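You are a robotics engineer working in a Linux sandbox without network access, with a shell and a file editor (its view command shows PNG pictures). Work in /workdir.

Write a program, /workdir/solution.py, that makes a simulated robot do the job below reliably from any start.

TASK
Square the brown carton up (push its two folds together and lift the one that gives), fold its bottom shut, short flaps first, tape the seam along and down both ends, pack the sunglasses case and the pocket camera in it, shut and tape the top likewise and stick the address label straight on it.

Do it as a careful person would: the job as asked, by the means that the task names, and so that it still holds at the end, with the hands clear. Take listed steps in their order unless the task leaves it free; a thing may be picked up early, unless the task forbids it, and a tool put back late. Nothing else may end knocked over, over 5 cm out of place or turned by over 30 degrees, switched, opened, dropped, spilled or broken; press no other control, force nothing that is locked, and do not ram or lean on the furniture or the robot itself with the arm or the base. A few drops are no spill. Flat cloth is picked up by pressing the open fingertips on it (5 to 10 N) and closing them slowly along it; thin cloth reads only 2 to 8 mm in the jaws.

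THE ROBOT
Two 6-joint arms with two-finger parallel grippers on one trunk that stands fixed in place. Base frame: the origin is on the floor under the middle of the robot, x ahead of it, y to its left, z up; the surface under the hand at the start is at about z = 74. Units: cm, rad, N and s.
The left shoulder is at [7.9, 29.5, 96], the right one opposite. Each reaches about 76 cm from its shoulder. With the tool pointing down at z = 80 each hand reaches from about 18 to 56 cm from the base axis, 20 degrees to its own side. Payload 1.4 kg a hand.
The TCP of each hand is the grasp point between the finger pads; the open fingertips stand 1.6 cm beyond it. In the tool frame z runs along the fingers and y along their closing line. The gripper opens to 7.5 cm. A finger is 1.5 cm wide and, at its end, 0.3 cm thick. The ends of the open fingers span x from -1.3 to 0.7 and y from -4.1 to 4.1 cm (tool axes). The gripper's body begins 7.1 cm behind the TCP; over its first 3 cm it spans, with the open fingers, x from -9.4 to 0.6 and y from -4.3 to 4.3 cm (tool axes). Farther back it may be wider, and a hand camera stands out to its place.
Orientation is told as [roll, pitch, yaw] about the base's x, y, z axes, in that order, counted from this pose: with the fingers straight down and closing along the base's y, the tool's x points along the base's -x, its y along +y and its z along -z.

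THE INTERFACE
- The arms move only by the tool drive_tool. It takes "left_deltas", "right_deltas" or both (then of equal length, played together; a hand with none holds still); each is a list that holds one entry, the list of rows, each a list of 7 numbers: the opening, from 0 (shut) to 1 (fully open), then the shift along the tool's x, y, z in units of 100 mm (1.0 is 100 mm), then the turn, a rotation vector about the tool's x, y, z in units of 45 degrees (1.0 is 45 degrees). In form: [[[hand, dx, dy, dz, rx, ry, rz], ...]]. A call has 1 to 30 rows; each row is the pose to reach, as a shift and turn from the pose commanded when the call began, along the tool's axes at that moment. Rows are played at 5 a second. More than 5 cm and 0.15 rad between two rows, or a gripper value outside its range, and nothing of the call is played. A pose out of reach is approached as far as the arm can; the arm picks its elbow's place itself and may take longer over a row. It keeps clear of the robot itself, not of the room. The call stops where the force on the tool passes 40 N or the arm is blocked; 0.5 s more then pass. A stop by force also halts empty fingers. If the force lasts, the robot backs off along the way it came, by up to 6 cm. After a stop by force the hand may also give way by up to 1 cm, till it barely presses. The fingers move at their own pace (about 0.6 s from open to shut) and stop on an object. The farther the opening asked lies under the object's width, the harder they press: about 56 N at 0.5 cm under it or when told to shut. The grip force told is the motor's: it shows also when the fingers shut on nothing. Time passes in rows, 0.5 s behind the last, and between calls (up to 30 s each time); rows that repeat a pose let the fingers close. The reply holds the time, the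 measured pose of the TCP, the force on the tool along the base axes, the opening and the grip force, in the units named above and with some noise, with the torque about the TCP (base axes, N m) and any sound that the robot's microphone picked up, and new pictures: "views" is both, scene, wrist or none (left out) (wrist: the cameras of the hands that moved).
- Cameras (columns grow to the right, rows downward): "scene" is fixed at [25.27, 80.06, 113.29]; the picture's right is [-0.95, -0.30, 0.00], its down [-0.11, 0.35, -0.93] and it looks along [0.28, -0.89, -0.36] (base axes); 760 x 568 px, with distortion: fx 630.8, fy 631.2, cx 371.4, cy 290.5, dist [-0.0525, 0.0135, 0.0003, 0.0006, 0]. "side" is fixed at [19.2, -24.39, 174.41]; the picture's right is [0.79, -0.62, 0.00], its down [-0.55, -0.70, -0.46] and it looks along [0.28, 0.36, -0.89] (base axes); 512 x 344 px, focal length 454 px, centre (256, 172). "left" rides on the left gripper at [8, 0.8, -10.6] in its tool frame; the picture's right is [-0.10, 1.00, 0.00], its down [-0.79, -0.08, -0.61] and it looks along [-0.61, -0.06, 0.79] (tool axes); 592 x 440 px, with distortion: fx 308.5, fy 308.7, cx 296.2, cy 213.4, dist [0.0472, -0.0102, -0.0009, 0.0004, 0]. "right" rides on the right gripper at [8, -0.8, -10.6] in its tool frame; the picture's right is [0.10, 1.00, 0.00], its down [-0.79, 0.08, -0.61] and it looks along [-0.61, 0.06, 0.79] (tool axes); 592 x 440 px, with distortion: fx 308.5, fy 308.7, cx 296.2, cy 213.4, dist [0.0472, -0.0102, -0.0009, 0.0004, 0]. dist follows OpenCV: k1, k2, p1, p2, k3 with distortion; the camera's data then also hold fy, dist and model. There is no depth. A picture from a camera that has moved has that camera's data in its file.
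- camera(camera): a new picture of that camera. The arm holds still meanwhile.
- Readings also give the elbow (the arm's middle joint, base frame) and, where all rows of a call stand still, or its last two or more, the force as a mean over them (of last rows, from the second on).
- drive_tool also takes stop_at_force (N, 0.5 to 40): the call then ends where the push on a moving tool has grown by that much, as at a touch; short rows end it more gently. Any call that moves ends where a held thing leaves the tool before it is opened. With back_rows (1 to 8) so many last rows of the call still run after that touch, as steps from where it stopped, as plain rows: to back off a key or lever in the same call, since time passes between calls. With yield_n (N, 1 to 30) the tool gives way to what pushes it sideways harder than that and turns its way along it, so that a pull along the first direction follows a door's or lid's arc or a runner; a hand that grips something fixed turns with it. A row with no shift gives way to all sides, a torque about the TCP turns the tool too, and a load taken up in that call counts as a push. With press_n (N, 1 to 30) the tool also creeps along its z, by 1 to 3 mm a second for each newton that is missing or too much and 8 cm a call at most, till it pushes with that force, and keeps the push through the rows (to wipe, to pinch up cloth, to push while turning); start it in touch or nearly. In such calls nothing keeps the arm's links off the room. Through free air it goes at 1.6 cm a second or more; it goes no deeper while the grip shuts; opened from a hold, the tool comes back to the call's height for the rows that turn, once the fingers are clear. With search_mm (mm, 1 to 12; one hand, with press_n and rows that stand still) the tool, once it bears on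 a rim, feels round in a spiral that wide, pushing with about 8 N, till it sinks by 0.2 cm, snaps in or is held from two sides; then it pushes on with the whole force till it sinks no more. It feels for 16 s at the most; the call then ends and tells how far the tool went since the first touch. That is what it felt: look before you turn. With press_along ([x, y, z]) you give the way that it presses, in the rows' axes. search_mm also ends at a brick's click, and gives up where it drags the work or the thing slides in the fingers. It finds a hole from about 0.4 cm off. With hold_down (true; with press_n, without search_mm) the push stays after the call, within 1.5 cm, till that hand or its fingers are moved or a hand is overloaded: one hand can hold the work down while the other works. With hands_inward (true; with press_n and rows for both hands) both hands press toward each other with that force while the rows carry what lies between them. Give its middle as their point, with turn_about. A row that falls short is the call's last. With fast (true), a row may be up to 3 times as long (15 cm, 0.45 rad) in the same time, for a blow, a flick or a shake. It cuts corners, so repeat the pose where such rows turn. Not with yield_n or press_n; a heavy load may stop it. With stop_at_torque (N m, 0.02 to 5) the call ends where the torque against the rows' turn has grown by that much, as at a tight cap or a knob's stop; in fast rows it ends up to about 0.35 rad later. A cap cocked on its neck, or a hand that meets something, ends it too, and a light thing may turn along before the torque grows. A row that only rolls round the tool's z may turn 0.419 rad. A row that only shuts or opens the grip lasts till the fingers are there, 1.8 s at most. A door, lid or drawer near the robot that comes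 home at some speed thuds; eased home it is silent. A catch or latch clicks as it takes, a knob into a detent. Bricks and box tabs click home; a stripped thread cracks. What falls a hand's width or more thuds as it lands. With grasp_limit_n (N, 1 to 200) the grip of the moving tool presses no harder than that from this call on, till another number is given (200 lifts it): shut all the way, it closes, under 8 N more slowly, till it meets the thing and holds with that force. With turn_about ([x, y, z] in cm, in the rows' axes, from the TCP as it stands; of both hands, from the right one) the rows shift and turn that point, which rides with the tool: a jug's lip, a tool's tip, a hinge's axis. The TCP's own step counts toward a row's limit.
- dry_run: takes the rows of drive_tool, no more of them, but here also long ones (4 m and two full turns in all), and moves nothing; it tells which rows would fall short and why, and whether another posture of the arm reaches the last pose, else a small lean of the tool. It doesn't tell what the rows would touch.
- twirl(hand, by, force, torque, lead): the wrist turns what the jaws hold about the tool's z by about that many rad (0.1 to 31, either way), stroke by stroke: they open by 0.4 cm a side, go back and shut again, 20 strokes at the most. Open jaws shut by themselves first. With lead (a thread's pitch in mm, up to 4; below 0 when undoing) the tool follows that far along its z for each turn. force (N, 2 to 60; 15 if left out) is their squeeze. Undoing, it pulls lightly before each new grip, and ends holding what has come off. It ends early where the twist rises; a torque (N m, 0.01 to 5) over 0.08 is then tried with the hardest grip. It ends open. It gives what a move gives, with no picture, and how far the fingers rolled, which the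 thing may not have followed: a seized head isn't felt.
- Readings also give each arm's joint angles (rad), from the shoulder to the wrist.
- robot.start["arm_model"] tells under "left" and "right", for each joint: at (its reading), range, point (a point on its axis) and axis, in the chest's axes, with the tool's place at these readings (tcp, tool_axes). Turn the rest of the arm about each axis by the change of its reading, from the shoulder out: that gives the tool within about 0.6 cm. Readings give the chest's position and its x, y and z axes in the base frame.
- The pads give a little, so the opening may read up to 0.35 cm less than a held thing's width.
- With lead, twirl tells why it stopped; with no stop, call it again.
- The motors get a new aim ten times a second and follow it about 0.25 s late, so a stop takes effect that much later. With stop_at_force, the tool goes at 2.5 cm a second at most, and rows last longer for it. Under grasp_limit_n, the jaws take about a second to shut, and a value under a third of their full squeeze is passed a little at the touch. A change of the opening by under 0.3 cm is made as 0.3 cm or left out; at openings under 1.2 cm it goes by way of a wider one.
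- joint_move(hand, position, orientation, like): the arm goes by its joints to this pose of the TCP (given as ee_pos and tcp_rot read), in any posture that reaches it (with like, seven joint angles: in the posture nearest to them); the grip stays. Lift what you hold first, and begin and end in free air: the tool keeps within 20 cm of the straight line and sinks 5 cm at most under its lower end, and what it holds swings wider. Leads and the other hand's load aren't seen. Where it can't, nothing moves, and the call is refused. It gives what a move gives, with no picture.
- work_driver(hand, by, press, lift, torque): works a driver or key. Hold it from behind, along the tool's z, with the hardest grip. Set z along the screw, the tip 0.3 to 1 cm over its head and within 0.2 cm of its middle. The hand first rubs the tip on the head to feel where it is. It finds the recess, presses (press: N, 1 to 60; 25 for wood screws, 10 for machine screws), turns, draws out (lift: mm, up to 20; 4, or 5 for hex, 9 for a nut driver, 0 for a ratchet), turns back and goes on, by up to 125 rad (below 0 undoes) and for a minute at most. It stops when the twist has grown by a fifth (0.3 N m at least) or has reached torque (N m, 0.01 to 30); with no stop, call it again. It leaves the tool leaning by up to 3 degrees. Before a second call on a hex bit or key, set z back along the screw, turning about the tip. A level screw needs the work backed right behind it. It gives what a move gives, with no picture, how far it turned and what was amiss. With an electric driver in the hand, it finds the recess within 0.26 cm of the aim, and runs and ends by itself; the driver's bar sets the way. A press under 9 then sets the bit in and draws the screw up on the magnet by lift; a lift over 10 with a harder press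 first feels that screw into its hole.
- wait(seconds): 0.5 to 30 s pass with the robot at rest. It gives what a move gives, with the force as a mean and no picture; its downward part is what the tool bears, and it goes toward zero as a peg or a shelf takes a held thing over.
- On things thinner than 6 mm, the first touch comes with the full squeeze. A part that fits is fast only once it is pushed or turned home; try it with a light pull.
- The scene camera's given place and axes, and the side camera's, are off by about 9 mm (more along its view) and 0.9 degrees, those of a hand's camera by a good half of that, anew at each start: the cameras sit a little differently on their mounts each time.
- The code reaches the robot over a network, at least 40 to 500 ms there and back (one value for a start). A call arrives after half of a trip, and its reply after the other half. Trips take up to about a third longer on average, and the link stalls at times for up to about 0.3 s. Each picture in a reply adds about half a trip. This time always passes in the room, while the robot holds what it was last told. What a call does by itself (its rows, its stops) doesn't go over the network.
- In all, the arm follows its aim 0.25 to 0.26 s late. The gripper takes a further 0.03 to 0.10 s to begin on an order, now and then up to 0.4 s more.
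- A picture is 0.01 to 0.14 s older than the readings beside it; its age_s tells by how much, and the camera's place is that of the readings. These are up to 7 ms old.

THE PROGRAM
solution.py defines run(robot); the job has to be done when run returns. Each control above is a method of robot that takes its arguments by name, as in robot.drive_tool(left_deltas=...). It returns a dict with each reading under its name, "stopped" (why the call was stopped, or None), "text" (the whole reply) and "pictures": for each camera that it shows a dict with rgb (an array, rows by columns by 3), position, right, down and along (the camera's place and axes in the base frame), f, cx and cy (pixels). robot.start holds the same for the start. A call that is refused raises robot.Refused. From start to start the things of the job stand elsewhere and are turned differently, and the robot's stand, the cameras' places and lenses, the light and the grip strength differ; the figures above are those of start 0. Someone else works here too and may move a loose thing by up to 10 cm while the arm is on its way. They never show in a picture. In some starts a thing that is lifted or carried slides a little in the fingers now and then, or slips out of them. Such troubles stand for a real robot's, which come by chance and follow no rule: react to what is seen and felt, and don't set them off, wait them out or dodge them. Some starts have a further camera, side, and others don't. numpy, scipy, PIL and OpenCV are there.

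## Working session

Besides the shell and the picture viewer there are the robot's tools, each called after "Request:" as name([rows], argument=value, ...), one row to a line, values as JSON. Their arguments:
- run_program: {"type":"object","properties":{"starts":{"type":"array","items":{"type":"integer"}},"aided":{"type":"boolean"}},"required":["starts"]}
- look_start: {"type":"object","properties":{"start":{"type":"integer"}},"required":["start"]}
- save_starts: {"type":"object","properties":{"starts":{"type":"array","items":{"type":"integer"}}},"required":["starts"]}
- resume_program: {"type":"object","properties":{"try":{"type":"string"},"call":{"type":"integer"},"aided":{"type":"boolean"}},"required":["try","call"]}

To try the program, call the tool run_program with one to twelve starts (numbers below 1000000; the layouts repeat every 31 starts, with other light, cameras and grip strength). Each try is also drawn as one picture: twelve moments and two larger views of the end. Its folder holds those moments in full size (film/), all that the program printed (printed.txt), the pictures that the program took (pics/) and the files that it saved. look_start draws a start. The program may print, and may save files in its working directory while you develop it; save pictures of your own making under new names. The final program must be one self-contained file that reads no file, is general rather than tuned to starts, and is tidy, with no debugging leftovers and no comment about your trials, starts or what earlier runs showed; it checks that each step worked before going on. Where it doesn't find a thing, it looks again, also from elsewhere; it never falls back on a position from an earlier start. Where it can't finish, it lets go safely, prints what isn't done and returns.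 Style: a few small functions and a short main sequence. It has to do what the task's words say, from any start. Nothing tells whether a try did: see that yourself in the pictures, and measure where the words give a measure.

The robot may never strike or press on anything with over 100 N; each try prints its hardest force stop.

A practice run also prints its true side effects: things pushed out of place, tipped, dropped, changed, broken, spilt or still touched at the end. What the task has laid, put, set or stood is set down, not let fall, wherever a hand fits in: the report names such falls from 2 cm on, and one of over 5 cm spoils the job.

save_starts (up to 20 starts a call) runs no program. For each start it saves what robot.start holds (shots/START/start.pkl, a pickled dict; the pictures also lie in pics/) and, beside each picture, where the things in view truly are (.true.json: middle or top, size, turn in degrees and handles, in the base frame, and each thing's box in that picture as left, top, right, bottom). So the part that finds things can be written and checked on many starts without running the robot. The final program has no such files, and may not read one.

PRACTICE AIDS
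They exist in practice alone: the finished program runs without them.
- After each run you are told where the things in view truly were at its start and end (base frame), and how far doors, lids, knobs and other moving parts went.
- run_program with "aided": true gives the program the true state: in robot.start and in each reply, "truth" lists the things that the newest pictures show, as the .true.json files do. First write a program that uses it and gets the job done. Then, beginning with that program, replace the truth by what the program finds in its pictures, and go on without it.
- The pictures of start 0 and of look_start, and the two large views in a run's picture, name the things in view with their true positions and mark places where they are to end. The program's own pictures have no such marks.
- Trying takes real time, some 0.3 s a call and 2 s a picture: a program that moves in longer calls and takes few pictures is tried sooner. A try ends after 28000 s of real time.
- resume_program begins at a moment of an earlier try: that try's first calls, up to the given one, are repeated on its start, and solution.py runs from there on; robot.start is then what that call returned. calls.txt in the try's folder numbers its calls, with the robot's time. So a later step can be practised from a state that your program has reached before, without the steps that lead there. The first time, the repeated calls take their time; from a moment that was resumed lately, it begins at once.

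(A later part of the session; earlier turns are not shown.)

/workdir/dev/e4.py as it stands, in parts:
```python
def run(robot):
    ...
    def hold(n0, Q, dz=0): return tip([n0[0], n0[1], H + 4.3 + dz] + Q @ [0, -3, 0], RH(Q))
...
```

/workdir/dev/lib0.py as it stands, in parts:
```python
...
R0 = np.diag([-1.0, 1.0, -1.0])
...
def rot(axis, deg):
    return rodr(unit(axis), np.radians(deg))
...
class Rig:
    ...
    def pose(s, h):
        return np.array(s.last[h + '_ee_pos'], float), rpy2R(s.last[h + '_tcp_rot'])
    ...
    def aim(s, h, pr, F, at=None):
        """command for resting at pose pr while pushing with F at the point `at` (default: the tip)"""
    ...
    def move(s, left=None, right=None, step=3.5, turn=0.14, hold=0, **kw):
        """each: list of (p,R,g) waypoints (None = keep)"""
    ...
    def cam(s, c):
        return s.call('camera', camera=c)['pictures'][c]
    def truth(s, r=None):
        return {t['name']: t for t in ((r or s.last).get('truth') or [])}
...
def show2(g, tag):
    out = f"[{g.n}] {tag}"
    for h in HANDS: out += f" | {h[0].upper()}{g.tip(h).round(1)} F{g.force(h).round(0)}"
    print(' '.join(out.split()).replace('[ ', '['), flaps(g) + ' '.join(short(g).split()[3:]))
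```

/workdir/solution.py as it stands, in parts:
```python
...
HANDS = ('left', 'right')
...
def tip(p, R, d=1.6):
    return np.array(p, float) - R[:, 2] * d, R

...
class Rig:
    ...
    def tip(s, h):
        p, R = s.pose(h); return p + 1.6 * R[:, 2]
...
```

```bash
cd /workdir && cat dev/e4.py && cat dev/mk && cat dev/dry && cat dev/o && cat dev/e6.py
```

```text
def run(robot):
    g = Rig(robot)
    Q, W = cframe(g)
    c = W(-2, -0.6, 7.2); F = 4.5
    def hands(c, Q, phi, gap, F, lift=0):
        return {h: g.aim(h, tip(c + Q @ [0, s * (10.3 + gap), 0], Q @ rot(Y, -phi) @ rot(X, -s * 45) @ R0), Q @ [0, -s * F, lift]) + (0,) for h, s in (('left', 1), ('right', -1))}
    def seq(L): return {h: [w[h] for w in L] for h in HANDS}
    g.move(**hands(c + 8 * Z, Q, 60, 4, 0)); g.move(**hands(c, Q, 60, 2.5, 0), hold=1); g.show()
    g.move(**hands(c, Q, 60, 0, F), step=1); g.show('clamp')
    L = []
    for r in (15, 30, 45, 60, 75, 90):
        t = np.radians(r)
        p = np.array([c[0] + 3 * r / 90, c[1] + 6 * r / 90, 74 + 14.1 * np.sin(t) + 7.2 * np.cos(t) + 0.3])
        Q2 = Q @ rot(Z, 7 * r / 90)
        L.append(hands(p, Q2, 60 - r * 0.8, 0, F, 0.2))
    g.move(**seq(L)); g.show('rolled')
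    g.move(**hands(p, Q2, -12, 3, 0), step=2, hold=1); show2(g, 'open')
    T = g.truth(); n0 = np.array(T['brown carton']['centre']); Qn = rot(Z, T['brown carton']['yaw'] % 180 - 90); H = 90.8
    RH = lambda Q: Q @ rot(Y, -4) @ rot(X, 35) @ rot(Z, 90) @ R0
    def hold(n0, Q, dz=0): return tip([n0[0], n0[1], H + 4.3 + dz] + Q @ [0, -3, 0], RH(Q))
    def fold(a, r, F, x, off=0.6, lam=42):
        t = np.radians(a); s = 1
        d = np.array([0, -s * np.sin(t), np.cos(t)]); n = np.array([0, s * np.cos(t), np.sin(t)])
        p = np.array([n0[0], n0[1], H]) + Qn @ (np.array([x, s * 10.0, 0]) + r * d + off * n)
        R = Qn @ rot(Y, -10) @ rot(X, -s * lam) @ rot(Z, -s * 90) @ R0
        return g.aim('left', tip(p, R), Qn @ (-F * n)) + (0,)
    g.move(left=fold(0, 5, 0, 3, 7, 48), right=[(g.pose('right')[0] + [0, -2, 12], None), (*hold(n0, Qn, 6), 0.6)])
    g.move(right=hold(n0, Qn), hold=1, step=2); g.move(right=(None, None, 0), hold=4, grasp_limit_n=20); show2(g, 'pinch')
    Qn = np.eye(3); n0 = np.array([35, 3, 0])
    g.move(right=hold(n0, Qn), step=1.5); g.move(right=g.aim('right', hold(n0, Qn), -8 * Z), left=fold(0, 6, 0, 2.5, 3, 48), hold=1, step=1.5, views='both'); show2(g, 'hold')
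    for a, x, r in ((0, 2.5, 6), (20, 2.5, 6), (40, 3.5, 6), (60, 5.5, 5.5), (80, 7, 5), (100, 7.5, 4.8), (115, 7.5, 4.8), (130, 7.5, 4.8), (140, 7.5, 4.8)):
        g.move(left=fold(a, r, 2.5 + a / 50, x, 0.6, 48 - a / 10), hold=1, step=1, views='scene' if a in (60, 140) else None); show2(g, f'a{a}')
    g.move(left=fold(140, 4.8, 9, 7.5, 0.6, 34), hold=4, step=0.8); show2(g, 'press')
    g.move(left=[fold(100, 4.8, 0, 7.5, 0.6, 34), fold(45, 4.8, 0, 7.5, 2, 34)], hold=2, step=1.5); show2(g, 'free')
    g.cam('side')
#!/usr/bin/env python3
# mk exp.py [run_prefix call]
import sys,glob
s=open('/workdir/dev/lib0.py').read()
if len(sys.argv)>2:
    d=sorted(glob.glob(f'/workdir/runs/{sys.argv[2]}*'))[-1]
    st=[l for l in open(d+'/state.txt') if eval(l)['n']==int(sys.argv[3])][0]
    s=s.replace('RESUME = None','RESUME = '+st.strip())
open('/workdir/solution.py','w').write(s+open('/workdir/dev/'+sys.argv[1]).read())
#!/usr/bin/env python3
# offline reach check of solution.py: dry [run_prefix call | sN]
import sys,os,glob,pickle,builtins,json
import numpy as np
os.makedirs('/workdir/tmp/dry',exist_ok=True); os.chdir('/workdir/tmp/dry')
M={}; exec(open('/workdir/solution.py').read(),M); M['print']=lambda *a,**k: None
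globals().update({k:M[k] for k in ('Kin','ARM','rpy2R','R2rpy','Rot','HANDS','IDX')})
start=None
if sys.argv[1][0]=='s':
    start=pickle.load(open(f'/workdir/shots/{sys.argv[1][1:]}/start.pkl','rb')); T={}
    for f in glob.glob(f'/workdir/shots/{sys.argv[1][1:]}/pics/*.true.json'):
        d=json.load(open(f))
        for t in (d if isinstance(d,list) else d.get('things',d)): T[t['name']]=t
    start['truth']=list(T.values())
else:
    f=open(sorted(glob.glob(f'/workdir/runs/{sys.argv[1]}*'))[-1]+'/replies.pkl','rb')
    while start is None:
        n,r=pickle.load(f)
        if n==int(sys.argv[2]): start=r
class Mock:
    def __init__(s):
        s.start=start; s.r=dict(start); s.n=0
        s.K={h:Kin(ARM[h],np.array([0,0,96.])) for h in HANDS}
        s.q={h:np.array(start[h+'_joint angles'])[IDX] for h in HANDS}
        s.c={h:(np.array(start[h+'_ee_pos']),rpy2R(start[h+'_tcp_rot'])) for h in HANDS}
        if M.get('RESUME'): s.c={h:(np.array(c[0]),np.array(c[1])) for h,c in M['RESUME']['cmd'].items()}; s.n=M['RESUME']['n']
    def drive_tool(s,**kw):
        s.n+=1
        for h in HANDS:
            if h+'_deltas' not in kw: continue
            p0,R0=s.c[h]; worst=(0,); mm=9
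            for row in kw[h+'_deltas'][0]:
                p=p0+R0@np.array(row[1:4])*10; R=R0@Rot.from_rotvec(np.array(row[4:])*np.pi/4).as_matrix()
                s.q[h],e,m=s.K[h].ik(p,R,s.q[h]); mm=min(m,mm)
                if e>worst[0]: worst=(round(e,2),p.round(1),s.q[h].round(2))
            s.c[h]=(p,R)
            if worst[0]>0.1: print('call',s.n,h,'UNREACHABLE',*worst)
            s.r[h+'_ee_pos']=list(p); s.r[h+'_tcp_rot']=list(R2rpy(R)); s.r[h+'_joint angles']=list(np.insert(s.q[h],2,0))
        s.r.update(stopped=None,text='',pictures={}); return dict(s.r)
    def wait(s,**kw): s.n+=1; return dict(s.r,stopped=None,text='')
    def camera(s,camera): s.n+=1; return dict(s.r,stopped=None,text='',pictures={camera:None})
m=Mock(); M['run'](m); print('dry done',m.n)
#!/bin/bash
d=$(ls -d /workdir/runs/* | tail -1); echo $d; cat $d/out.txt
def run(robot):
    g = Rig(robot)
    yl, yr = 10, -24; h = 0.5
    Q, W = cframe(g)
    RL = Q @ rot(X, -20) @ R0; RR = Q @ rot(X, 30) @ R0
    g.move(left=(*tip(W(0, yl + 1.0, 4), RL), 0), right=(*tip(W(0, yr - 1.5, 4), RR), 0), hold=2)
    g.move(left=tip(W(0, yl + 1.0, -0.3), RL), right=tip(W(0, yr - 1.5, -0.3), RR), hold=2, step=1); g.show()
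    z0 = g.tip('right')[2]; zc = z0 + h - 74 + 0.2
    for i in range(3):
        g.move(left=tip(W(0, yl + 1.0, 0.0), RL), right=tip(W(0, yr - 0.8, zc), RR), hold=2, step=1)
        zc += 0.7 * (z0 + h - g.tip('right')[2])
    g.move(left=tip(W(0, yl - 0.6, 0.0), RL), right=tip(W(0, yr + 0.6, zc), RR), hold=2, step=0.3); g.show(f'h{h} z0={z0}')
    pl, pr = g.tip('left'), g.tip('right')
    for F, dz in ((7, 0), (8, 2.5), (13, 2.5), (15, 2.5)):
        d = unit(pr + dz * Z - pl)
        g.move(left=g.aim('left', tip(pl, RL), F * d - 2 * Z), right=g.aim('right', tip(pr + dz * Z, RR), -F * d), hold=2, step=0.4); g.show(f'F{F}')
    for a, F, s in ((18, 13, 0), (26, 11, 0), (35, 8, 0), (50, 6, 3), (70, 4, 7), (85, 3, 11)):
        t = np.radians(a); o = Q @ [0, -s, 0]; p = pr + o + Q @ [0, 13.3 - 13.3 * np.cos(t), 13.3 * np.sin(t) - 0.5]
        d = unit(p - pl - o)
        g.move(left=g.aim('left', tip(pl + o, RL), F * d * [1, 1, 0] - 2 * Z), right=g.aim('right', tip(p, RR), -F * d), hold=1, step=0.6); g.show(f'a{a}')
    pl = pl + o
    RL = Q @ rot(X, -50) @ R0
    g.move(left=g.aim('left', tip(pl, RL), -2 * Y - 2 * Z), hold=1); g.show('lean')
    for a in (100, 112, 125, 135):
        Q, W = cframe(g)
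        t = np.radians(a); p = W(0, -10 - 12.5 * np.cos(t) - 0.3 * np.sin(t), 0.35 + 12.5 * np.sin(t) - 0.3 * np.cos(t))
        n = Q @ [0, np.sin(t), np.cos(t)]
        g.move(left=g.aim('left', tip(pl, RL), -3 * Y - 2 * Z), right=g.aim('right', tip(p, RR), 4 * n), hold=2, step=1); g.show(f'a{a}')
    for a in (120, 105, 90, 75, 60):
        t = np.radians(a); p = W(0, -10 - 12.5 * np.cos(t) - 0.6 * np.sin(t), 0.35 + 12.5 * np.sin(t) - 0.6 * np.cos(t))
        g.move(right=tip(p, RR), hold=2, step=1.5); g.show(f'a{a}')
    g.call('wait', seconds=5); g.show()
```

View /workdir/start0/pics/000_scene.png

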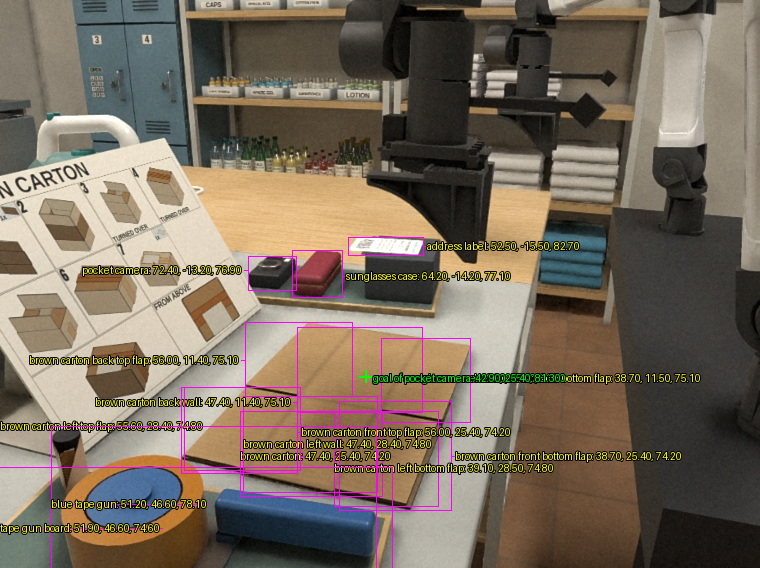

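```bash
cd /workdir && ls runs tmp dev && cat runs/025_start15/out.txt | cut -c1-250 && cat shots/15/pics/000_scene.true.json | head -c 3000
```

```text
dev:
dry
e1.py
e2.py
e3.py
e4.py
e5.py
e6.py
kin.py
lib0.py
mk
mont.py
o
reach.py
t1.py
t2.py
t3.py
t4.py
viz.py

runs:
003_start3
004_start3
005_start28
006_start18
007_start15
008_start15
009_start15
010_start15
011_start15
012_start15
013_start15
014_start15
015_start15
016_start15
017_start15
018_start15
019_start15
020_start15
021_start15
022_start15
023_start15
024_start15
025_start15

tmp:
a.jpg
a.png
b.jpg
b.png
dry
sheet0.jpg
sheet1.jpg
sheet2.jpg
[34] back | L[43.2 9.3 91.3] F[-3. 2. -1.] | R[41.2 -10.7 91.3] F[-1. -3. -0.] c[42.1 -0.8 86.6] yaw-92.0 tilt91 ltf=1 lw=82
[35] down | L[43.4 9. 88.7] F[0. 2. 0.] | R[41.3 -10.4 88.8] F[-0. -1. 2.] c[41.9 -0.7 86.1] yaw-83.0 tilt90 ltf=1 lw=73
[36] open | L[43.9 11.9 88.3] F[-1. 0. 0.] | R[40.9 -13.2 88.3] F[-0. -0. 0.] c[42.  -0.7 86.1] yaw-83.0 tilt90 ltf=1 lw=73
[38] ready | L[40.6 11.9 95.6] F[-1. 0. -0.] | R[43.8 -13.1 95.4] F[1. -1. -0.] c[42.  -0.7 86.1] yaw-83.0 tilt90 ltf=1 lw=73
[39] a0 | L[41. 9. 96.2] F[-0. 2. -0.] | R[43.4 -10.2 95.9] F[2. -1. -0.] c[41.4 -0.8 86.1] yaw-72.0 tilt90 lbf=3 ltf=1 lw=72 rbf=3
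[40] a20 | L[40.9 7.5 95.6] F[-0. 2. -0.] | R[42.8 -8.7 95.4] F[2. -0. -0.] c[41.  -0.8 86.1] yaw-54.0 tilt90 lbf=4 ltf=1 lw=53 rbf=3
[41] a40 | L[40.8 6.4 94.2] F[-2. 2. 0.] | R[42.4 -7.6 94.2] F[0. -1. 1.] c[40.8 -0.8 86.1] yaw-45.0 tilt90 lbf=3 ltf=1 lw=43 rbf=3
[42] a60 | L[40.7 5.7 92.7] F[1. 1. 1.] | R[42.2 -7. 92.7] F[-0. -1. 1.] c[41.2 -1.1 86.1] yaw-40.0 tilt90 fbf=-1 lbf=3 ltf=1 lw=38 rbf=3
[43] a80 | L[40.5 5.8 90.8] F[-1. 2. 2.] | R[42.6 -6.8 91.5] F[0. -2. 5.] c[41.2 -1.2 86.1] yaw-36.0 tilt90 bbf=-1 fbf=-1 lbf=4 ltf=1 lw=34 rbf=3
[44] a100 | L[40.4 6. 89.6] F[-1. 3. 4.] | R[42.7 -7.1 90.1] F[-1. -2. 4.] c[40.8 -1.3 86.1] yaw-34.0 tilt90 bbf=-1 fbf=-2 ftf=-1 lbf=3 ltf=1 lw=30 rbf=2
[45] a115 | L[40.7 6.4 88.8] F[-2. 4. 6.] | R[43.1 -7.6 89.3] F[-0. -2. 7.] c[40.9 -1.5 86.1] yaw-33.0 tilt90 bbf=-1 btf=-1 fbf=-1 ftf=-2 lbf=3 ltf=1 lw=26 rbf=2
[46] a130 | L[40.8 6.9 88. ] F[-1. 2. 9.] | R[43.5 -8.4 88.5] F[-0. -2. 7.] c[40.9 -1.6 86.1] yaw-32.0 tilt90 bbf=-1 fbf=-1 ftf=-2 lbf=3 ltf=1 lw=24 rbf=2
[47] a140 | L[41. 7.1 87.9] F[-3. 3. 8.] | R[43.8 -8.6 88.3] F[-1. -1. 9.] c[41.  -1.6 86.1] yaw-32.0 tilt90 bbf=-1 fbf=-1 ftf=-2 lbf=3 ltf=1 lw=24 rbf=2
[48] press | L[38.1 11.2 83.5] F[-0. 0. -0.] | R[41.6 -12. 84.2] F[-1. -1. 0.] c[40.4 -1.1 86.1] yaw-28.0 tilt90 bbf=-1 lbf=2 ltf=1 lw=37 rbf=2
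[50] free | L[41.3 7.4 95.2] F[-1. -0. -1.] | R[43.4 -8.5 95.1] F[-0. 0. -1.] c[39.9 -1.2 86.1] yaw-6.0 tilt90 bbf=1 fbf=1 lbf=1 ltf=1 lw=53
{"time_s": 0.0, "things": [{"name": "brown carton", "centre": [42.8, 9.9, 74.2], "size": [20.0, 10.1, 0.4], "yaw": -93.0, "tilt": 0, "foot_top_z": [74.0, 74.3], "box": [307, 423, 454, 492]}, {"name": "sunglasses case", "centre": [49.8, -32.9, 77.1], "size": [14.0, 5.2, 3.8], "yaw": -105.0, "tilt": 0, "foot_top_z": [75.2, 79.0], "box": [481, 256, 542, 301]}, {"name": "brown carton inside", "top": [38.3, 10.2, 81.3], "size": [18.8, 12.8], "yaw": -93.0}, {"name": "pocket camera", "centre": [41.8, -30.8, 76.9], "size": [9.6, 5.6, 3.4], "yaw": -105.0, "tilt": 0, "foot_top_z": [75.2, 78.6], "box": [512, 278, 576, 317]}, {"name": "address label", "centre": [61.2, -35.8, 82.7], "size": [7.6, 11.4, 0.0], "yaw": -105.0, "tilt": 0, "foot_top_z": [82.6, 82.8]}, {"name": "brown carton left bottom flap", "centre": [34.7, 13.3, 74.8], "handles": [[31.9, 11.3, 74.9]], "moves": "turns", "axis": [-0.05, -1.0, 0.03], "pivot": [38.2, 13.2, 74.8], "now": 0.0, "shut_open": [90.0, 0.0], "box": [375, 422, 499, 517]}, {"name": "brown carton front bottom flap", "centre": [34.1, 10.4, 74.2], "handles": [[31.6, 13.7, 74.2]], "moves": "turns", "axis": [0.05, 1.0, 0.0], "pivot": [37.7, 10.2, 74.2], "now": 0.0, "shut_open": [90.0, 0.0], "box": [378, 424, 526, 522]}, {"name": "brown carton left wall", "centre": [42.9, 12.9, 74.8], "moves": "turns", "axis": [-1.0, 0.05, 0.0], "pivot": [42.6, 6.0, 74.9], "now": 2.0, "shut_open": [90.0, 0.0], "box": [308, 394, 448, 488]}, {"name": "brown carton back bottom flap", "centre": [33.5, -3.6, 75.1], "handles": [[30.6, -6.7, 75.1]], "moves": "turns", "axis": [-0.05, -1.0, 0.0], "pivot": [37.0, -3.8, 75.1], "now": 0.0, "shut_open":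 [90.0, 0.0], "box": [452, 357, 576, 446]}, {"name": "brown carton back wall", "centre": [42.1, -4.0, 75.1], "moves": "turns", "axis": [-1.0, 0.05, 0.0], "pivot": [41.6, -14.0, 74.9], "now": 178.0, "shut_open": [90.0, 0.0], "box": [383, 334, 531, 424]}, {"name": "brown carton right bottom flap", "centre": [33.7, -6.6, 74.4], "handles": [[31.1, -4.3, 74.3]], "moves": "turns", "axis": [0.05, 1.0, -0.03], "pivot": [37.3, -6.8, 74.4], "now": -0.0, "shut_open": [90.0, 0.0]}, {"name": "brown carton left top flap", "centre": [51.2, 12.5, 74.8], "handles": [[53.9, 12.4, 74.8]], "moves": "turns", "axis": [0.05, 1.0, -0.03], "pivot": [47.6, 12.7, 74.8], "now": 0.0, "shut_open": [90.0, 0.0], "box": [269, 376, 385, 450]}, {"name": "brown carton right wall", "centre": [41.9, -7.1, 74.4], "moves": "turns", "axis": [-1.0, 0.05, 0.0], "pivot": [42.3, 0.0, 74.3], "now": 2.0, "shut_open": [90.0, 0.0]}, {"name": "brown carton front top flap", "centre": [51.4, 9.5, 74.2], "handles": [[54.1, 9.4, 74.2]], "moves": "turns", "axis": [-0.05, -1.0, 0.0], "pivot": [47.8, 9.7, 74.2], "now": 0.0, "shut_open": [90.0, 0.0], "box": [267, 377, 383, 451]}, {"name": "brown carton back top flap", "centre": [50.7, -4.5, 75.1], "handles": [[53.4, -4.6, 75.1]], "moves": "turns", "axis": [0.05, 1.0, 0.0], "pivot": [47.1, -4.3, 75.1], "now": 0.0, "shut_
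```

```bash
cd /workdir && python3 - <<'E'
s=open('dev/e4.py').read()
s=s.replace("right=[(g.pose('right')[0] + [0, -2, 12], None), (*hold(n0, Qn, 6), 0.6)]","right=[(*tip([n0[0]+2, n0[1]-15, 100], RH(Qn)), 0.6), (*hold(n0, Qn, 6), 0.6)]")
open('dev/e4.py','w').write(s)
E
dev/mk e4.py 023 25 && dev/dry 023 25
```

```text
dry done 47
```

Request:
resume_program(try="023_start15", call=25, aided=true)

```text
start 15: the program ran to its end; ended at 98 s after 22 calls; force stops 0; side effects: none; picture: runs/026_start15/film.png
truly, at the start (base frame, cm): brown carton middle [42.8, 9.9, 74.2], turned -93.0 degrees; sunglasses case middle [49.8, -32.9, 77.1], turned -105.0 degrees; brown carton inside top [38.3, 10.2, 81.3], turned -93.0 degrees; pocket camera middle [41.8, -30.8, 76.9], turned -105.0 degrees; address label middle [61.2, -35.8, 82.7], turned -105.0 degrees; brown carton left bottom flap middle [34.7, 13.3, 74.8], turned to 0.0 degrees (shut 90.0, open 0.0); brown carton front bottom flap middle [34.1, 10.4, 74.2], turned to 0.0 degrees (shut 90.0, open 0.0); brown carton left wall middle [42.9, 12.9, 74.8], turned to 2.0 degrees (shut 90.0, open 0.0); brown carton back bottom flap middle [33.5, -3.6, 75.1], turned to 0.0 degrees (shut 90.0, open 0.0); brown carton back wall middle [42.1, -4.0, 75.1], turned to 178.0 degrees (shut 90.0, open 0.0); brown carton right bottom flap middle [33.7, -6.6, 74.4], turned to -0.0 degrees (shut 90.0, open 0.0); brown carton left top flap middle [51.2, 12.5, 74.8], turned to 0.0 degrees (shut 90.0, open 0.0); brown carton right wall middle [41.9, -7.1, 74.4], turned to 2.0 degrees (shut 90.0, open 0.0); brown carton front top flap middle [51.4, 9.5, 74.2], turned to 0.0 degrees (shut 90.0,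 open 0.0); brown carton back top flap middle [50.7, -4.5, 75.1], turned to 0.0 degrees (shut 90.0, open 0.0); blue tape gun middle [45.5, 31.2, 78.1], turned 4.0 degrees
truly, at the end (base frame, cm): brown carton middle [40.4, 12.7, 74.2], turned -83.0 degrees; sunglasses case middle [49.8, -32.9, 77.1], turned -105.0 degrees; pocket camera middle [41.8, -30.8, 76.9], turned -105.0 degrees; address label middle [61.2, -35.8, 82.7], turned -105.0 degrees; brown carton back bottom flap middle [32.8, 4.2, 86.3], turned to 0.3 degrees (shut 90.0, open 0.0); brown carton back wall middle [41.3, 5.2, 86.3], turned to 123.0 degrees (shut 90.0, open 0.0); brown carton right bottom flap middle [33.9, -2.1, 80.1], turned to -0.0 degrees (shut 90.0, open 0.0); brown carton back top flap middle [49.9, 6.2, 86.3], turned to 0.1 degrees (shut 90.0, open 0.0); brown carton right wall middle [42.1, -1.1, 80.1], turned to 57.0 degrees (shut 90.0, open 0.0); brown carton left wall middle [39.7, 19.0, 80.3], turned to 57.0 degrees (shut 90.0, open 0.0); brown carton left top flap middle [47.9, 19.9, 80.3], turned to 1.7 degrees (shut 90.0, open 0.0); brown carton left bottom flap middle [31.5, 18.1, 80.3], turned to 0.0 degrees (shut 90.0, open 0.0); brown carton right top flap middle [50.3, -0.2, 80.1], turned to 0.0 degrees (shut 90.0, open 0.0); brown carton front top flap middle [49.0, 13.7, 74.3], turned to 1.2 degrees (shut 90.0, open 0.0); brown carton front bottom flap middle [31.9, 11.7, 74.2], turned to 1.2 degrees (shut 90.0, open 0.0); blue tape gun middle [45.5, 31.2, 78.1], turned 4.0 degrees
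truly, parts that move: brown carton left bottom flap turns from 90 (shut) to 0 (open) degrees: 0 at the start, 0 to 0 on the way, 0 at the end; brown carton front bottom flap turns from 90 (shut) to 0 (open) degrees: 0 at the start, 0 to 1.2 on the way, 1.2 at the end; brown carton left wall turns from 90 (shut) to 0 (open) degrees: 2 at the start, 2 to 124 on the way, 57 at the end; brown carton back bottom flap turns from 90 (shut) to 0 (open) degrees: 0 at the start, 0 to 0.3 on the way, 0.3 at the end; brown carton back wall turns from 90 (shut) to 0 (open) degrees: 178 at the start, 56 to 178 on the way, 123 at the end; brown carton right bottom flap turns from 90 (shut) to 0 (open) degrees: -0 at the start, -0 to -0 on the way, -0 at the end; brown carton left top flap turns from 90 (shut) to 0 (open) degrees: 0 at the start, 0 to 1.8 on the way, 1.7 at the end; brown carton right wall turns from 90 (shut) to 0 (open) degrees: 2 at the start, 2 to 124 on the way, 57 at the end
```

```bash
cd /workdir && dev/o | cut -c1-220
```

```text
/workdir/runs/026_start15
[27] t=57 | L[41. 9.2 81.4] F[0.3 0.6 1.5] | R[38.1 -16.4 81.3] F[-0.3 0. 1.6] C[41.5, -3.3, 74.2] yaw-97.0 tilt0 ltf=1 lw=85
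[28] t=58 clamp | L[40.2 6.4 81.5] F[0.8 5.7 1.5] | R[38.2 -13.7 81.5] F[-0.4 -4.6 2.2] C[41.9, -3.4, 74.2] yaw-97.0 tilt0 ltf=1 lw=85
[29] t=62 rolled | L[42. 12.2 88.8] F[-4. 2.6 -0.3] | R[42.5 -7.9 88.5] F[-2.9 -3.4 -1.7] C[40.4, 2.5, 81.6] yaw-88.0 tilt37 ltf=1 lw=83
[30] open | L[42.4 15.5 88.6] F[-2. -0. -0.] | R[42.5 -10.8 88.5] F[1. -0. -0.] c[41.   2.4 81.3] yaw-83.0 tilt0 ftf=1 ltf=1 lw=81
[33] pinch | L[41.8 20.6 95.6] F[1. 0. 1.] | R[41.4 0.4 94.9] F[1. 0. 0.] c[41.   2.4 81.3] yaw-83.0 tilt0 fbf=1 ltf=1 lw=81
[35] hold | L[37.6 16. 96.8] F[1. 1. -1.] | R[33.5 -1.9 92.2] F[-0. -1. 0.] c[41.   2.4 81.3] yaw-83.0 tilt0 fbf=1 ftf=1 ltf=1 lw=81
[36] a0 | L[37.4 12.8 97.2] F[-0. 0. 0.] | R[33.4 -1.9 92.2] F[-0. -0. 0.] c[41.   2.4 81.3] yaw-83.0 tilt0 fbf=1 ftf=1 ltf=1 lw=81
[37] a20 | L[37. 10.7 96.9] F[0. 1. 0.] | R[33.4 -1.9 92.2] F[0. 0. 1.] c[41.   2.4 81.3] yaw-83.0 tilt0 fbf=1 ftf=1 ltf=1 lw=81
[38] a40 | L[37.7 9.1 95.4] F[-1. -1. 1.] | R[33.4 -1.9 92.2] F[1. 0. -1.] c[41.   2.4 81.3] yaw-83.0 tilt0 fbf=1 ftf=1 ltf=1 lw=81
[39] a60 | L[39.4 8.6 93.1] F[-1. -0. -0.] | R[33.4 -1.9 92.2] F[-1. 0. 0.] c[41.   2.4 81.3] yaw-83.0 tilt0 fbf=1 ftf=1 ltf=1 lw=81
[40] a80 | L[40.5 8.9 90.7] F[-0. 0. -0.] | R[33.4 -1.9 92.2] F[-0. 0. 0.] c[41.   2.4 81.3] yaw-83.0 tilt0 fbf=1 ftf=1 ltf=1 lw=81
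[41] a100 | L[41.2 9.5 88.9] F[-1. 1. 1.] | R[33.4 -1.9 92.2] F[-0. -0. 0.] c[41.   2.4 81.3] yaw-83.0 tilt0 fbf=1 ftf=1 ltf=1 lw=81
[42] a115 | L[41.4 9.3 88.7] F[-1. -0. 4.] | R[33.4 -1.9 92.2] F[0. 0. 0.] c[41.   2.2 81.2] yaw-83.0 tilt0 fbf=1 ftf=1 ltf=1 lw=79
[43] a130 | L[41.6 9.1 88.6] F[-2. -1. 7.] | R[33.4 -1.9 92.2] F[-0. 0. 0.] c[41.2  2.  81.2] yaw-83.0 tilt1 fbf=1 ftf=1 ltf=1 lw=78
[44] a140 | L[42.3 9.7 88.3] F[-2. -3. 6.] | R[33.4 -1.9 92.2] F[0. 0. 0.] c[41.8  3.  81. ] yaw-84.0 tilt0 fbf=1 ftf=1 ltf=1 lw=74
[45] press | L[41.7 12.8 86. ] F[-0. -2. 5.] | R[33.4 -1.9 92.2] F[-0. -0. 0.] c[41.1  8.5 79.9] yaw-83.0 tilt0 fbf=1 ftf=1 ltf=2 lw=53
[46] free | L[42.4 11.1 95.2] F[0. -0. -1.] | R[33.4 -1.9 92.2] F[-0. -0. 0.] c[40.9  9.  80.2] yaw-83.0 tilt0 fbf=1 ftf=1 ltf=2 lw=57
```

View /workdir/runs/026_start15/film.png

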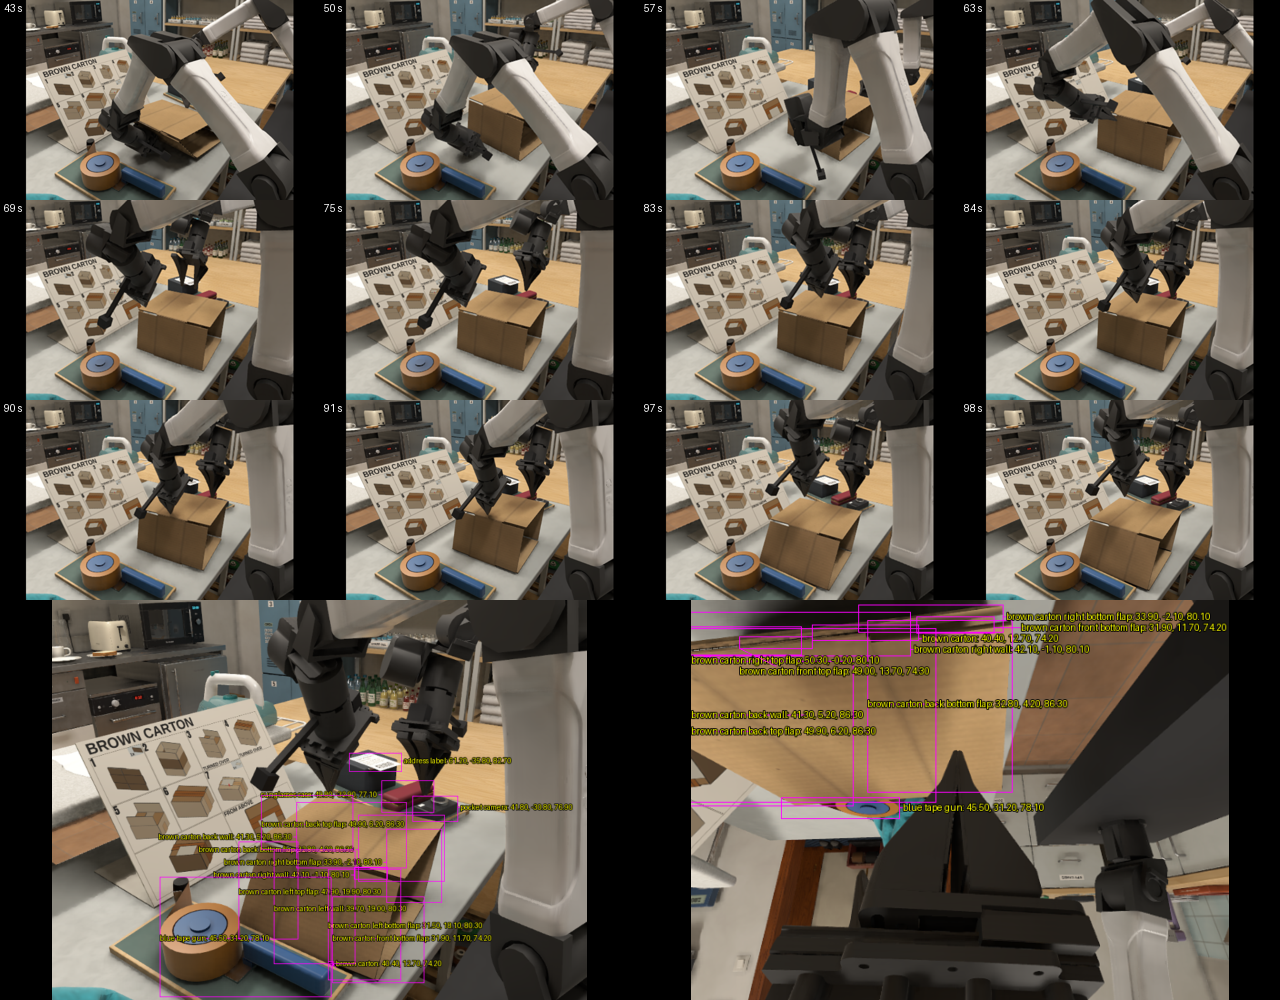

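```bash
cd /workdir
cat runs/024_start15/out.txt | cut -c1-200; python3 - <<'E'
s=open('/workdir/dev/e4.py').read()
i=s.index("    T = g.truth(); n0")
head='''def run(robot):
    g = Rig(robot)
    P = {h: g.pose(h) for h in HANDS}
    T = g.truth(); dz = T['brown carton']['centre'][2] - 86.1
    g.move(**{h: (g.cmd[h][0] - [0, 0, dz + 0.2], None) for h in HANDS}, step=1.5); 
    g.move(left=(g.pose('left')[0] + [0, 3, 0], P['left'][1]), right=(g.pose('right')[0] + [0, -3, 0], P['right'][1]), hold=1); show2(g, 'open')
'''
open('/workdir/dev/e7.py','w').write(head+s[i:])
E
dev/mk e7.py 024 33 && dev/dry 024 33
```

```text
[27] t=56 | L[41. 9.2 81.5] F[-0.1 0.8 2. ] | R[38.1 -16.3 81.4] F[-0.3 0. 1.6] C[41.5, -3.3, 74.2] yaw-97.0 tilt0 ltf=1 lw=85
[28] t=59 clamp | L[40.2 6.3 81.7] F[-0.6 8. 2.6] | R[38.4 -13.7 81.7] F[-0.8 -7.8 0.8] C[42.1, -3.5, 74.2] yaw-96.0 tilt0 ltf=1 lw=85
[29] t=61 r15 | L[40.1 6.3 85.7] F[0.3 6.1 -1.5] | R[38.4 -13.7 86.2] F[-0.2 -5.4 -1.6] C[39.8, -3.4, 77.9] yaw-96.0 tilt17 ltf=1 lw=85
[30] t=63 r30 | L[40.3 6.3 88.8] F[-1.5 6.1 -0.6] | R[38.5 -13.7 88.8] F[-1. -5.4 -1. ] C[37.7, -3.1, 80.9] yaw-96.0 tilt33 ltf=1 lw=85
[31] t=64 r45 | L[40.2 6.4 90.6] F[-1.8 6.4 -0.2] | R[38.4 -13.7 90.8] F[-2.2 -5.5 -0.5] C[35.6, -3.0, 83.6] yaw-95.0 tilt49 ltf=1 lw=85
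[32] t=66 r60 | L[40.2 6.4 91.3] F[-2. 5.6 -1. ] | R[38.5 -13.7 91.5] F[-2.2 -5.2 -0.8] C[32.4, -2.8, 87.2] yaw-93.0 tilt81 ltf=1 lw=85
[33] t=68 r75 | L[40.3 6.4 91.1] F[-3.1 6.7 0. ] | R[38.4 -13.7 91.1] F[-2.8 -5.8 -0.4] C[31.6, -2.7, 88.9] yaw-93.0 tilt96 ltf=1 lw=84
[34] t=69 r90 | L[40.2 6.3 90.2] F[-3. 5.9 0.2] | R[38.5 -13.8 89.7] F[-2.5 -5.2 -0.5] C[32.0, -2.6, 87.6] yaw-92.0 tilt96 btf=1 ltf=1 lw=82
[35] t=72 down | L[40.4 5.2 88.3] F[0.5 2.4 1. ] | R[38.7 -12.9 88.4] F[-0.2 -2.5 0.6] C[30.3, -2.6, 86.1] yaw-72.0 tilt90 btf=1 ltf=1 lw=62
[36] t=74 open | L[41. 8.9 88. ] F[-0.7 -0.2 0. ] | R[37.9 -16.2 87.9] F[-1.6 0.7 -0.1] C[30.3, -2.6, 86.1] yaw-72.0 tilt90 btf=1 ltf=1 lw=62
{'name': 'brown carton', 'centre': [30.3, -2.6, 86.1], 'size': [20.0, 10.1, 0.4], 'yaw': -72.0, 'tilt': 90}
{'name': 'brown carton inside', 'top': [37.1, -0.3, 90.6], 'size': [18.8, 12.8], 'yaw': -72.0}
{'name': 'brown carton right wall', 'centre': [40.5, -13.3, 86.1], 'axis': [0.0, 0.0, 1.0], 'pivot': [33.6, -12.0, 86.1]}
{'name': 'brown carton right bottom flap', 'centre': [40.5, -13.3, 94.4], 'axis': [-0.99, 0.16, 0.0], 'pivot': [40.5, -13.3, 90.8]}
{'name': 'brown carton left wall', 'centre': [34.3, 6.1, 86.1], 'axis': [0.0, 0.0, 1.0], 'pivot': [41.1, 4.8, 86.1]}
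{'name': 'brown carton left bottom flap', 'centre': [34.3, 6.1, 94.4], 'axis': [0.99, -0.16, 0.0], 'pivot': [34.3, 6.1, 90.8]}
{'name': 'brown carton right top flap', 'centre': [40.5, -13.3, 77.9], 'axis': [0.99, -0.16, 0.0], 'pivot': [40.5, -13.3, 81.5]}
{'name': 'brown carton left top flap', 'centre': [34.2, 6.0, 77.9], 'axis': [-0.99, 0.16, 0.0], 'pivot': [34.3, 6.1, 81.5]}
{'name': 'brown carton back wall', 'centre': [44.5, -4.6, 86.1], 'axis': [0.0, 0.0, 1.0], 'pivot': [47.5, -14.2, 86.1]}
{'name': 'brown carton back bottom flap', 'centre': [44.5, -4.6, 94.8], 'axis': [0.32, -0.95, 0.0], 'pivot': [44.5, -4.6, 91.2]}
{'name': 'brown carton front bottom flap', 'centre': [30.3, -2.6, 94.8], 'axis': [-0.32, 0.95, 0.0], 'pivot': [30.3, -2.6, 91.2]}
{'name': 'brown carton back top flap', 'centre': [44.4, -4.6, 77.5], 'axis': [-0.32, 0.95, 0.0], 'pivot': [44.5, -4.6, 81.1]}
{'name': 'brown carton front top flap', 'centre': [30.3, -2.6, 77.5], 'axis': [0.32, -0.95, 0.0], 'pivot': [30.3, -2.6, 81.1]}
dry done 52
```

Request:
resume_program(try="024_start15", call=33, aided=true)

```text
start 15: the program ran to its end; ended at 104 s after 19 calls; force stops 0; side effects: parcel front bottom is still touched; picture: runs/027_start15/film.png
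truly, at the start (base frame, cm): brown carton middle [42.8, 9.9, 74.2], turned -93.0 degrees; sunglasses case middle [49.8, -32.9, 77.1], turned -105.0 degrees; brown carton inside top [38.3, 10.2, 81.3], turned -93.0 degrees; pocket camera middle [41.8, -30.8, 76.9], turned -105.0 degrees; address label middle [61.2, -35.8, 82.7], turned -105.0 degrees; brown carton left bottom flap middle [34.7, 13.3, 74.8], turned to 0.0 degrees (shut 90.0, open 0.0); brown carton front bottom flap middle [34.1, 10.4, 74.2], turned to 0.0 degrees (shut 90.0, open 0.0); brown carton left wall middle [42.9, 12.9, 74.8], turned to 2.0 degrees (shut 90.0, open 0.0); brown carton back bottom flap middle [33.5, -3.6, 75.1], turned to 0.0 degrees (shut 90.0, open 0.0); brown carton back wall middle [42.1, -4.0, 75.1], turned to 178.0 degrees (shut 90.0, open 0.0); brown carton right bottom flap middle [33.7, -6.6, 74.4], turned to -0.0 degrees (shut 90.0, open 0.0); brown carton left top flap middle [51.2, 12.5, 74.8], turned to 0.0 degrees (shut 90.0, open 0.0); brown carton right wall middle [41.9, -7.1, 74.4], turned to 2.0 degrees (shut 90.0, open 0.0); brown carton front top flap middle [51.4, 9.5, 74.2], turned to 0.0 degrees (shut 90.0, open 0.0); brown carton back top flap middle [50.7, -4.5, 75.1], turned to 0.0 degrees (shut 90.0, open 0.0); blue tape gun middle [45.5, 31.2, 78.1], turned 4.0 degrees
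truly, at the end (base frame, cm): brown carton middle [34.8, 2.6, 86.1], turned -93.0 degrees; sunglasses case middle [49.8, -32.9, 77.1], turned -105.0 degrees; brown carton inside top [42.0, 2.2, 90.7], turned -93.0 degrees; pocket camera middle [41.8, -30.8, 76.9], turned -105.0 degrees; address label middle [61.2, -35.8, 82.7], turned -105.0 degrees; brown carton left bottom flap middle [41.9, 9.8, 94.4], turned to 1.5 degrees (shut 90.0, open 0.0); brown carton front bottom flap middle [34.8, 2.6, 94.8], turned to -0.0 degrees (shut 90.0, open 0.0); brown carton right bottom flap middle [40.8, -10.4, 94.4], turned to -0.0 degrees (shut 90.0, open 0.0); brown carton left wall middle [42.0, 9.9, 86.2], turned to 69.2 degrees (shut 90.0, open 0.0); brown carton back bottom flap middle [48.0, -3.0, 94.9], turned to 0.0 degrees (shut 90.0, open 0.0); brown carton right wall middle [40.9, -10.4, 86.2], turned to 69.2 degrees (shut 90.0, open 0.0); brown carton back wall middle [48.0, -3.0, 86.3], turned to 110.8 degrees (shut 90.0, open 0.0); brown carton left top flap middle [42.0, 9.8, 78.0], turned to 1.3 degrees (shut 90.0, open 0.0); brown carton front top flap middle [34.9, 2.6, 77.5], turned to 0.4 degrees (shut 90.0, open 0.0); brown carton right top flap middle [40.9, -10.4, 78.0], turned to -0.0 degrees (shut 90.0, open 0.0); brown carton back top flap middle [48.1, -3.0, 77.6], turned to -0.2 degrees (shut 90.0, open 0.0)
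truly, parts that move: brown carton left bottom flap turns from 90 (shut) to 0 (open) degrees: 0 at the start, 0 to 12.3 on the way, 1.5 at the end; brown carton front bottom flap turns from 90 (shut) to 0 (open) degrees: 0 at the start, -2 to 0.1 on the way, -0 at the end; brown carton left wall turns from 90 (shut) to 0 (open) degrees: 2 at the start, 2 to 84.4 on the way, 69.2 at the end; brown carton back bottom flap turns from 90 (shut) to 0 (open) degrees: 0 at the start, 0 to 0 on the way, 0 at the end; brown carton back wall turns from 90 (shut) to 0 (open) degrees: 178 at the start, 95.6 to 178 on the way, 110.8 at the end; brown carton right bottom flap turns from 90 (shut) to 0 (open) degrees: -0 at the start, -0 to -0 on the way, -0 at the end; brown carton left top flap turns from 90 (shut) to 0 (open) degrees: 0 at the start, 0 to 1.3 on the way, 1.3 at the end; brown carton right wall turns from 90 (shut) to 0 (open) degrees: 2 at the start, 2 to 84.4 on the way, 69.2 at the end
```

```bash
cd /workdir && dev/o | cut -c1-220
```

```text
/workdir/runs/027_start15
[35] open | L[40.4 9.2 88.8] F[1. -1. -0.] | R[38.6 -16.6 88.6] F[0. 1. 0.] c[39.1 -3.7 86.1] yaw-92.0 tilt90 btf=1 ltf=1 lw=82
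[38] pinch | L[35.6 14.4 95.7] F[-0. -0. -0.] | R[31.9 -5.5 95.1] F[0. 0. 0.] c[38.8 -4.  86.1] yaw-94.0 tilt90 btf=1 ltf=1 lw=82
[40] hold | L[37.3 16. 96.7] F[-2. -1. -0.] | R[34.9 -0.1 95. ] F[-1. -1. 7.] c[41.8  0.8 86.1] yaw-93.0 tilt90 btf=1 ltf=1 lw=77
[41] a0 | L[37.4 12.9 97.2] F[0. 2. -0.] | R[34.9 -0.1 95. ] F[0. -1. 9.] c[41.8  0.8 86.1] yaw-93.0 tilt90 btf=1 lbf=1 ltf=1 lw=77
[42] a20 | L[37.8 11.5 96.8] F[0. 2. 0.] | R[34.9 -0.1 95. ] F[-0. -1. 9.] c[41.7  0.3 86.1] yaw-93.0 tilt90 btf=1 lbf=10 ltf=1 lw=73
[43] a40 | L[39.3 11. 95.4] F[1. 5. 2.] | R[34.9 -0.2 95. ] F[-1. -1. 7.] c[41.6  0.  86.2] yaw-93.0 tilt90 btf=1 fbf=-1 lbf=10 ltf=1 lw=70
[44] a60 | L[41. 10.4 93.4] F[-1. 6. 3.] | R[34.9 -0.2 95. ] F[-1. 0. 8.] c[41.5 -0.2 86.1] yaw-93.0 tilt90 btf=1 fbf=-1 lbf=10 ltf=1 lw=68
[45] a80 | L[42.2 10.1 92.2] F[-1. 5. 4.] | R[34.9 -0.2 95. ] F[-1. -2. 9.] c[41.6 -0.2 86.1] yaw-93.0 tilt90 btf=2 fbf=-2 ftf=-1 lbf=12 ltf=1 lw=68
[46] a100 | L[43. 10.4 91.2] F[-0. 6. 6.] | R[34.9 -0.3 95. ] F[-2. -2. 8.] c[41.6 -0.2 86.1] yaw-93.0 tilt90 btf=2 fbf=-2 ftf=-1 lbf=12 ltf=1 lw=68
[47] a115 | L[43.7 10.7 90.5] F[0. 6. 10.] | R[34.9 -0.3 95. ] F[-2. 0. 8.] c[41.6 -0.3 86.1] yaw-93.0 tilt90 btf=2 fbf=-2 ftf=-1 lbf=12 ltf=1 lw=68
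[48] a130 | L[44.2 11.1 89.9] F[1. 5. 11.] | R[34.9 -0.3 95. ] F[-2. -1. 7.] c[41.6 -0.3 86.1] yaw-93.0 tilt90 btf=2 fbf=-2 ftf=-1 lbf=12 ltf=1 lw=68
[49] a140 | L[44.3 11.2 89.8] F[1. 4. 11.] | R[34.9 -0.3 95. ] F[-2. -1. 8.] c[41.6 -0.3 86.1] yaw-93.0 tilt90 btf=2 fbf=-2 ftf=-1 lbf=12 ltf=1 lw=68
[50] press | L[44.5 12.4 89. ] F[1. 3. 12.] | R[34.9 -0.3 95. ] F[-1. -1. 8.] c[41.6 -0.3 86.1] yaw-93.0 tilt90 btf=2 fbf=-2 ftf=-1 lbf=12 ltf=1 lw=68
[51] free | L[42.4 11. 95.2] F[-0. -0. -1.] | R[34.8 -0.4 95. ] F[0. 0. 7.] c[41.4 -0.2 86.2] yaw-93.0 tilt90 lbf=2 ltf=1 lw=69
```

```bash
cd /workdir
cat >> dev/lib0.py <<'E'
def near_wall(g):
    T = g.truth(); k = min((k for k in ('brown carton', 'brown carton back wall') if k in T), key=lambda k: T[k]['centre'][0])
    return np.array([*T[k]['centre'][:2], 0.]), rot(Z, T['brown carton']['yaw'] % 180 - 90)
def side_pose(Q, s, lam, out=4):
    return Q @ rot(Y, -out) @ rot(X, -s * lam) @ rot(Z, -s * 90) @ R0
SG = {'left': 1, 'right': -1}; OTHER = {'left': 'right', 'right': 'left'}
def short_flap(g, h, H, goal=None, views=None):
    s = SG[h]; o = OTHER[h]; n0, Qn = near_wall(g)
    def hold(n0, Q, dz=0): return tip(n0 + Q @ [0, -3 * s, H + 4.3 + dz], side_pose(Q, -s, 35))
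    def fold(a, r, F, x, off=0.6, lam=42):
        t = np.radians(a)
        d = np.array([0, -s * np.sin(t), np.cos(t)]); n = np.array([0, s * np.cos(t), np.sin(t)])
        p = n0 + Qn @ (np.array([x, s * 10.0, H]) + r * d + off * n)
        return g.aim(h, tip(p, side_pose(Qn, s, lam, 10)), Qn @ (-F * n)) + (0,)
    g.move(**{h: [tip(n0 + Qn @ [3, s * 16, H + 9], side_pose(Qn, s, 45, 10)) + (0,)], o: [(*tip(n0 + Qn @ [2, -s * 15, H + 9.5], side_pose(Qn, -s, 35)), 0.6), (*hold(n0, Qn, 5), 0.6)]})
    g.move(**{o: hold(n0, Qn)}, hold=1, step=2); g.move(**{o: (None, None, 0)}, hold=4, grasp_limit_n=20); show2(g, 'pinch')
    if goal is not None:
        n0, Qn = np.array([*goal, 0.]), np.eye(3)
        g.move(**{o: hold(n0, Qn), h: tip(n0 + Qn @ [3, s * 16, H + 9], side_pose(Qn, s, 45, 10))}, step=1.5)
    g.move(**{o: g.aim(o, hold(n0, Qn), -8 * Z), h: fold(0, 6, 0, 4, 3.5, 48)}, hold=1, step=1.5); show2(g, 'hold')
    n0, Qn = near_wall(g)
    for a, x, r in ((0, 4, 6), (20, 4, 6), (40, 4.5, 6), (60, 5.5, 5.5), (80, 7, 5), (100, 7, 4.8), (115, 7, 4.8), (130, 7, 4.8), (140, 7, 4.8)):
        g.move(**{h: fold(a, r, 2.5 + a / 50, x, 0.6, 48 - a / 10)}, hold=1, step=1, views=views if a in (140,) else None); show2(g, f'a{a}')
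    g.move(**{h: fold(140, 4.8, 9, 7, 0.6, 34)}, hold=4, step=0.8); show2(g, 'press')
    g.move(**{h: [fold(100, 4.8, 0, 7, 0.6, 34), fold(45, 4.8, 0, 7, 2, 34), fold(10, 9, 0, 7, 2, 34)]}, hold=2, step=1.5); show2(g, 'free')
    g.move(**{o: (*hold(n0, Qn), 0.6)}, hold=2); g.move(**{o: hold(n0, Qn, 5)})
E
cat > dev/e7.py <<'E'
def run(robot):
    g = Rig(robot)
    short_flap(g, 'right', 90.8, (36, 2), 'scene')
    short_flap(g, 'left', 90.8, None, 'scene')
    g.cam('side')
E
dev/mk e7.py 027 35 && dev/dry 027 35
```

```text
dry done 71
```

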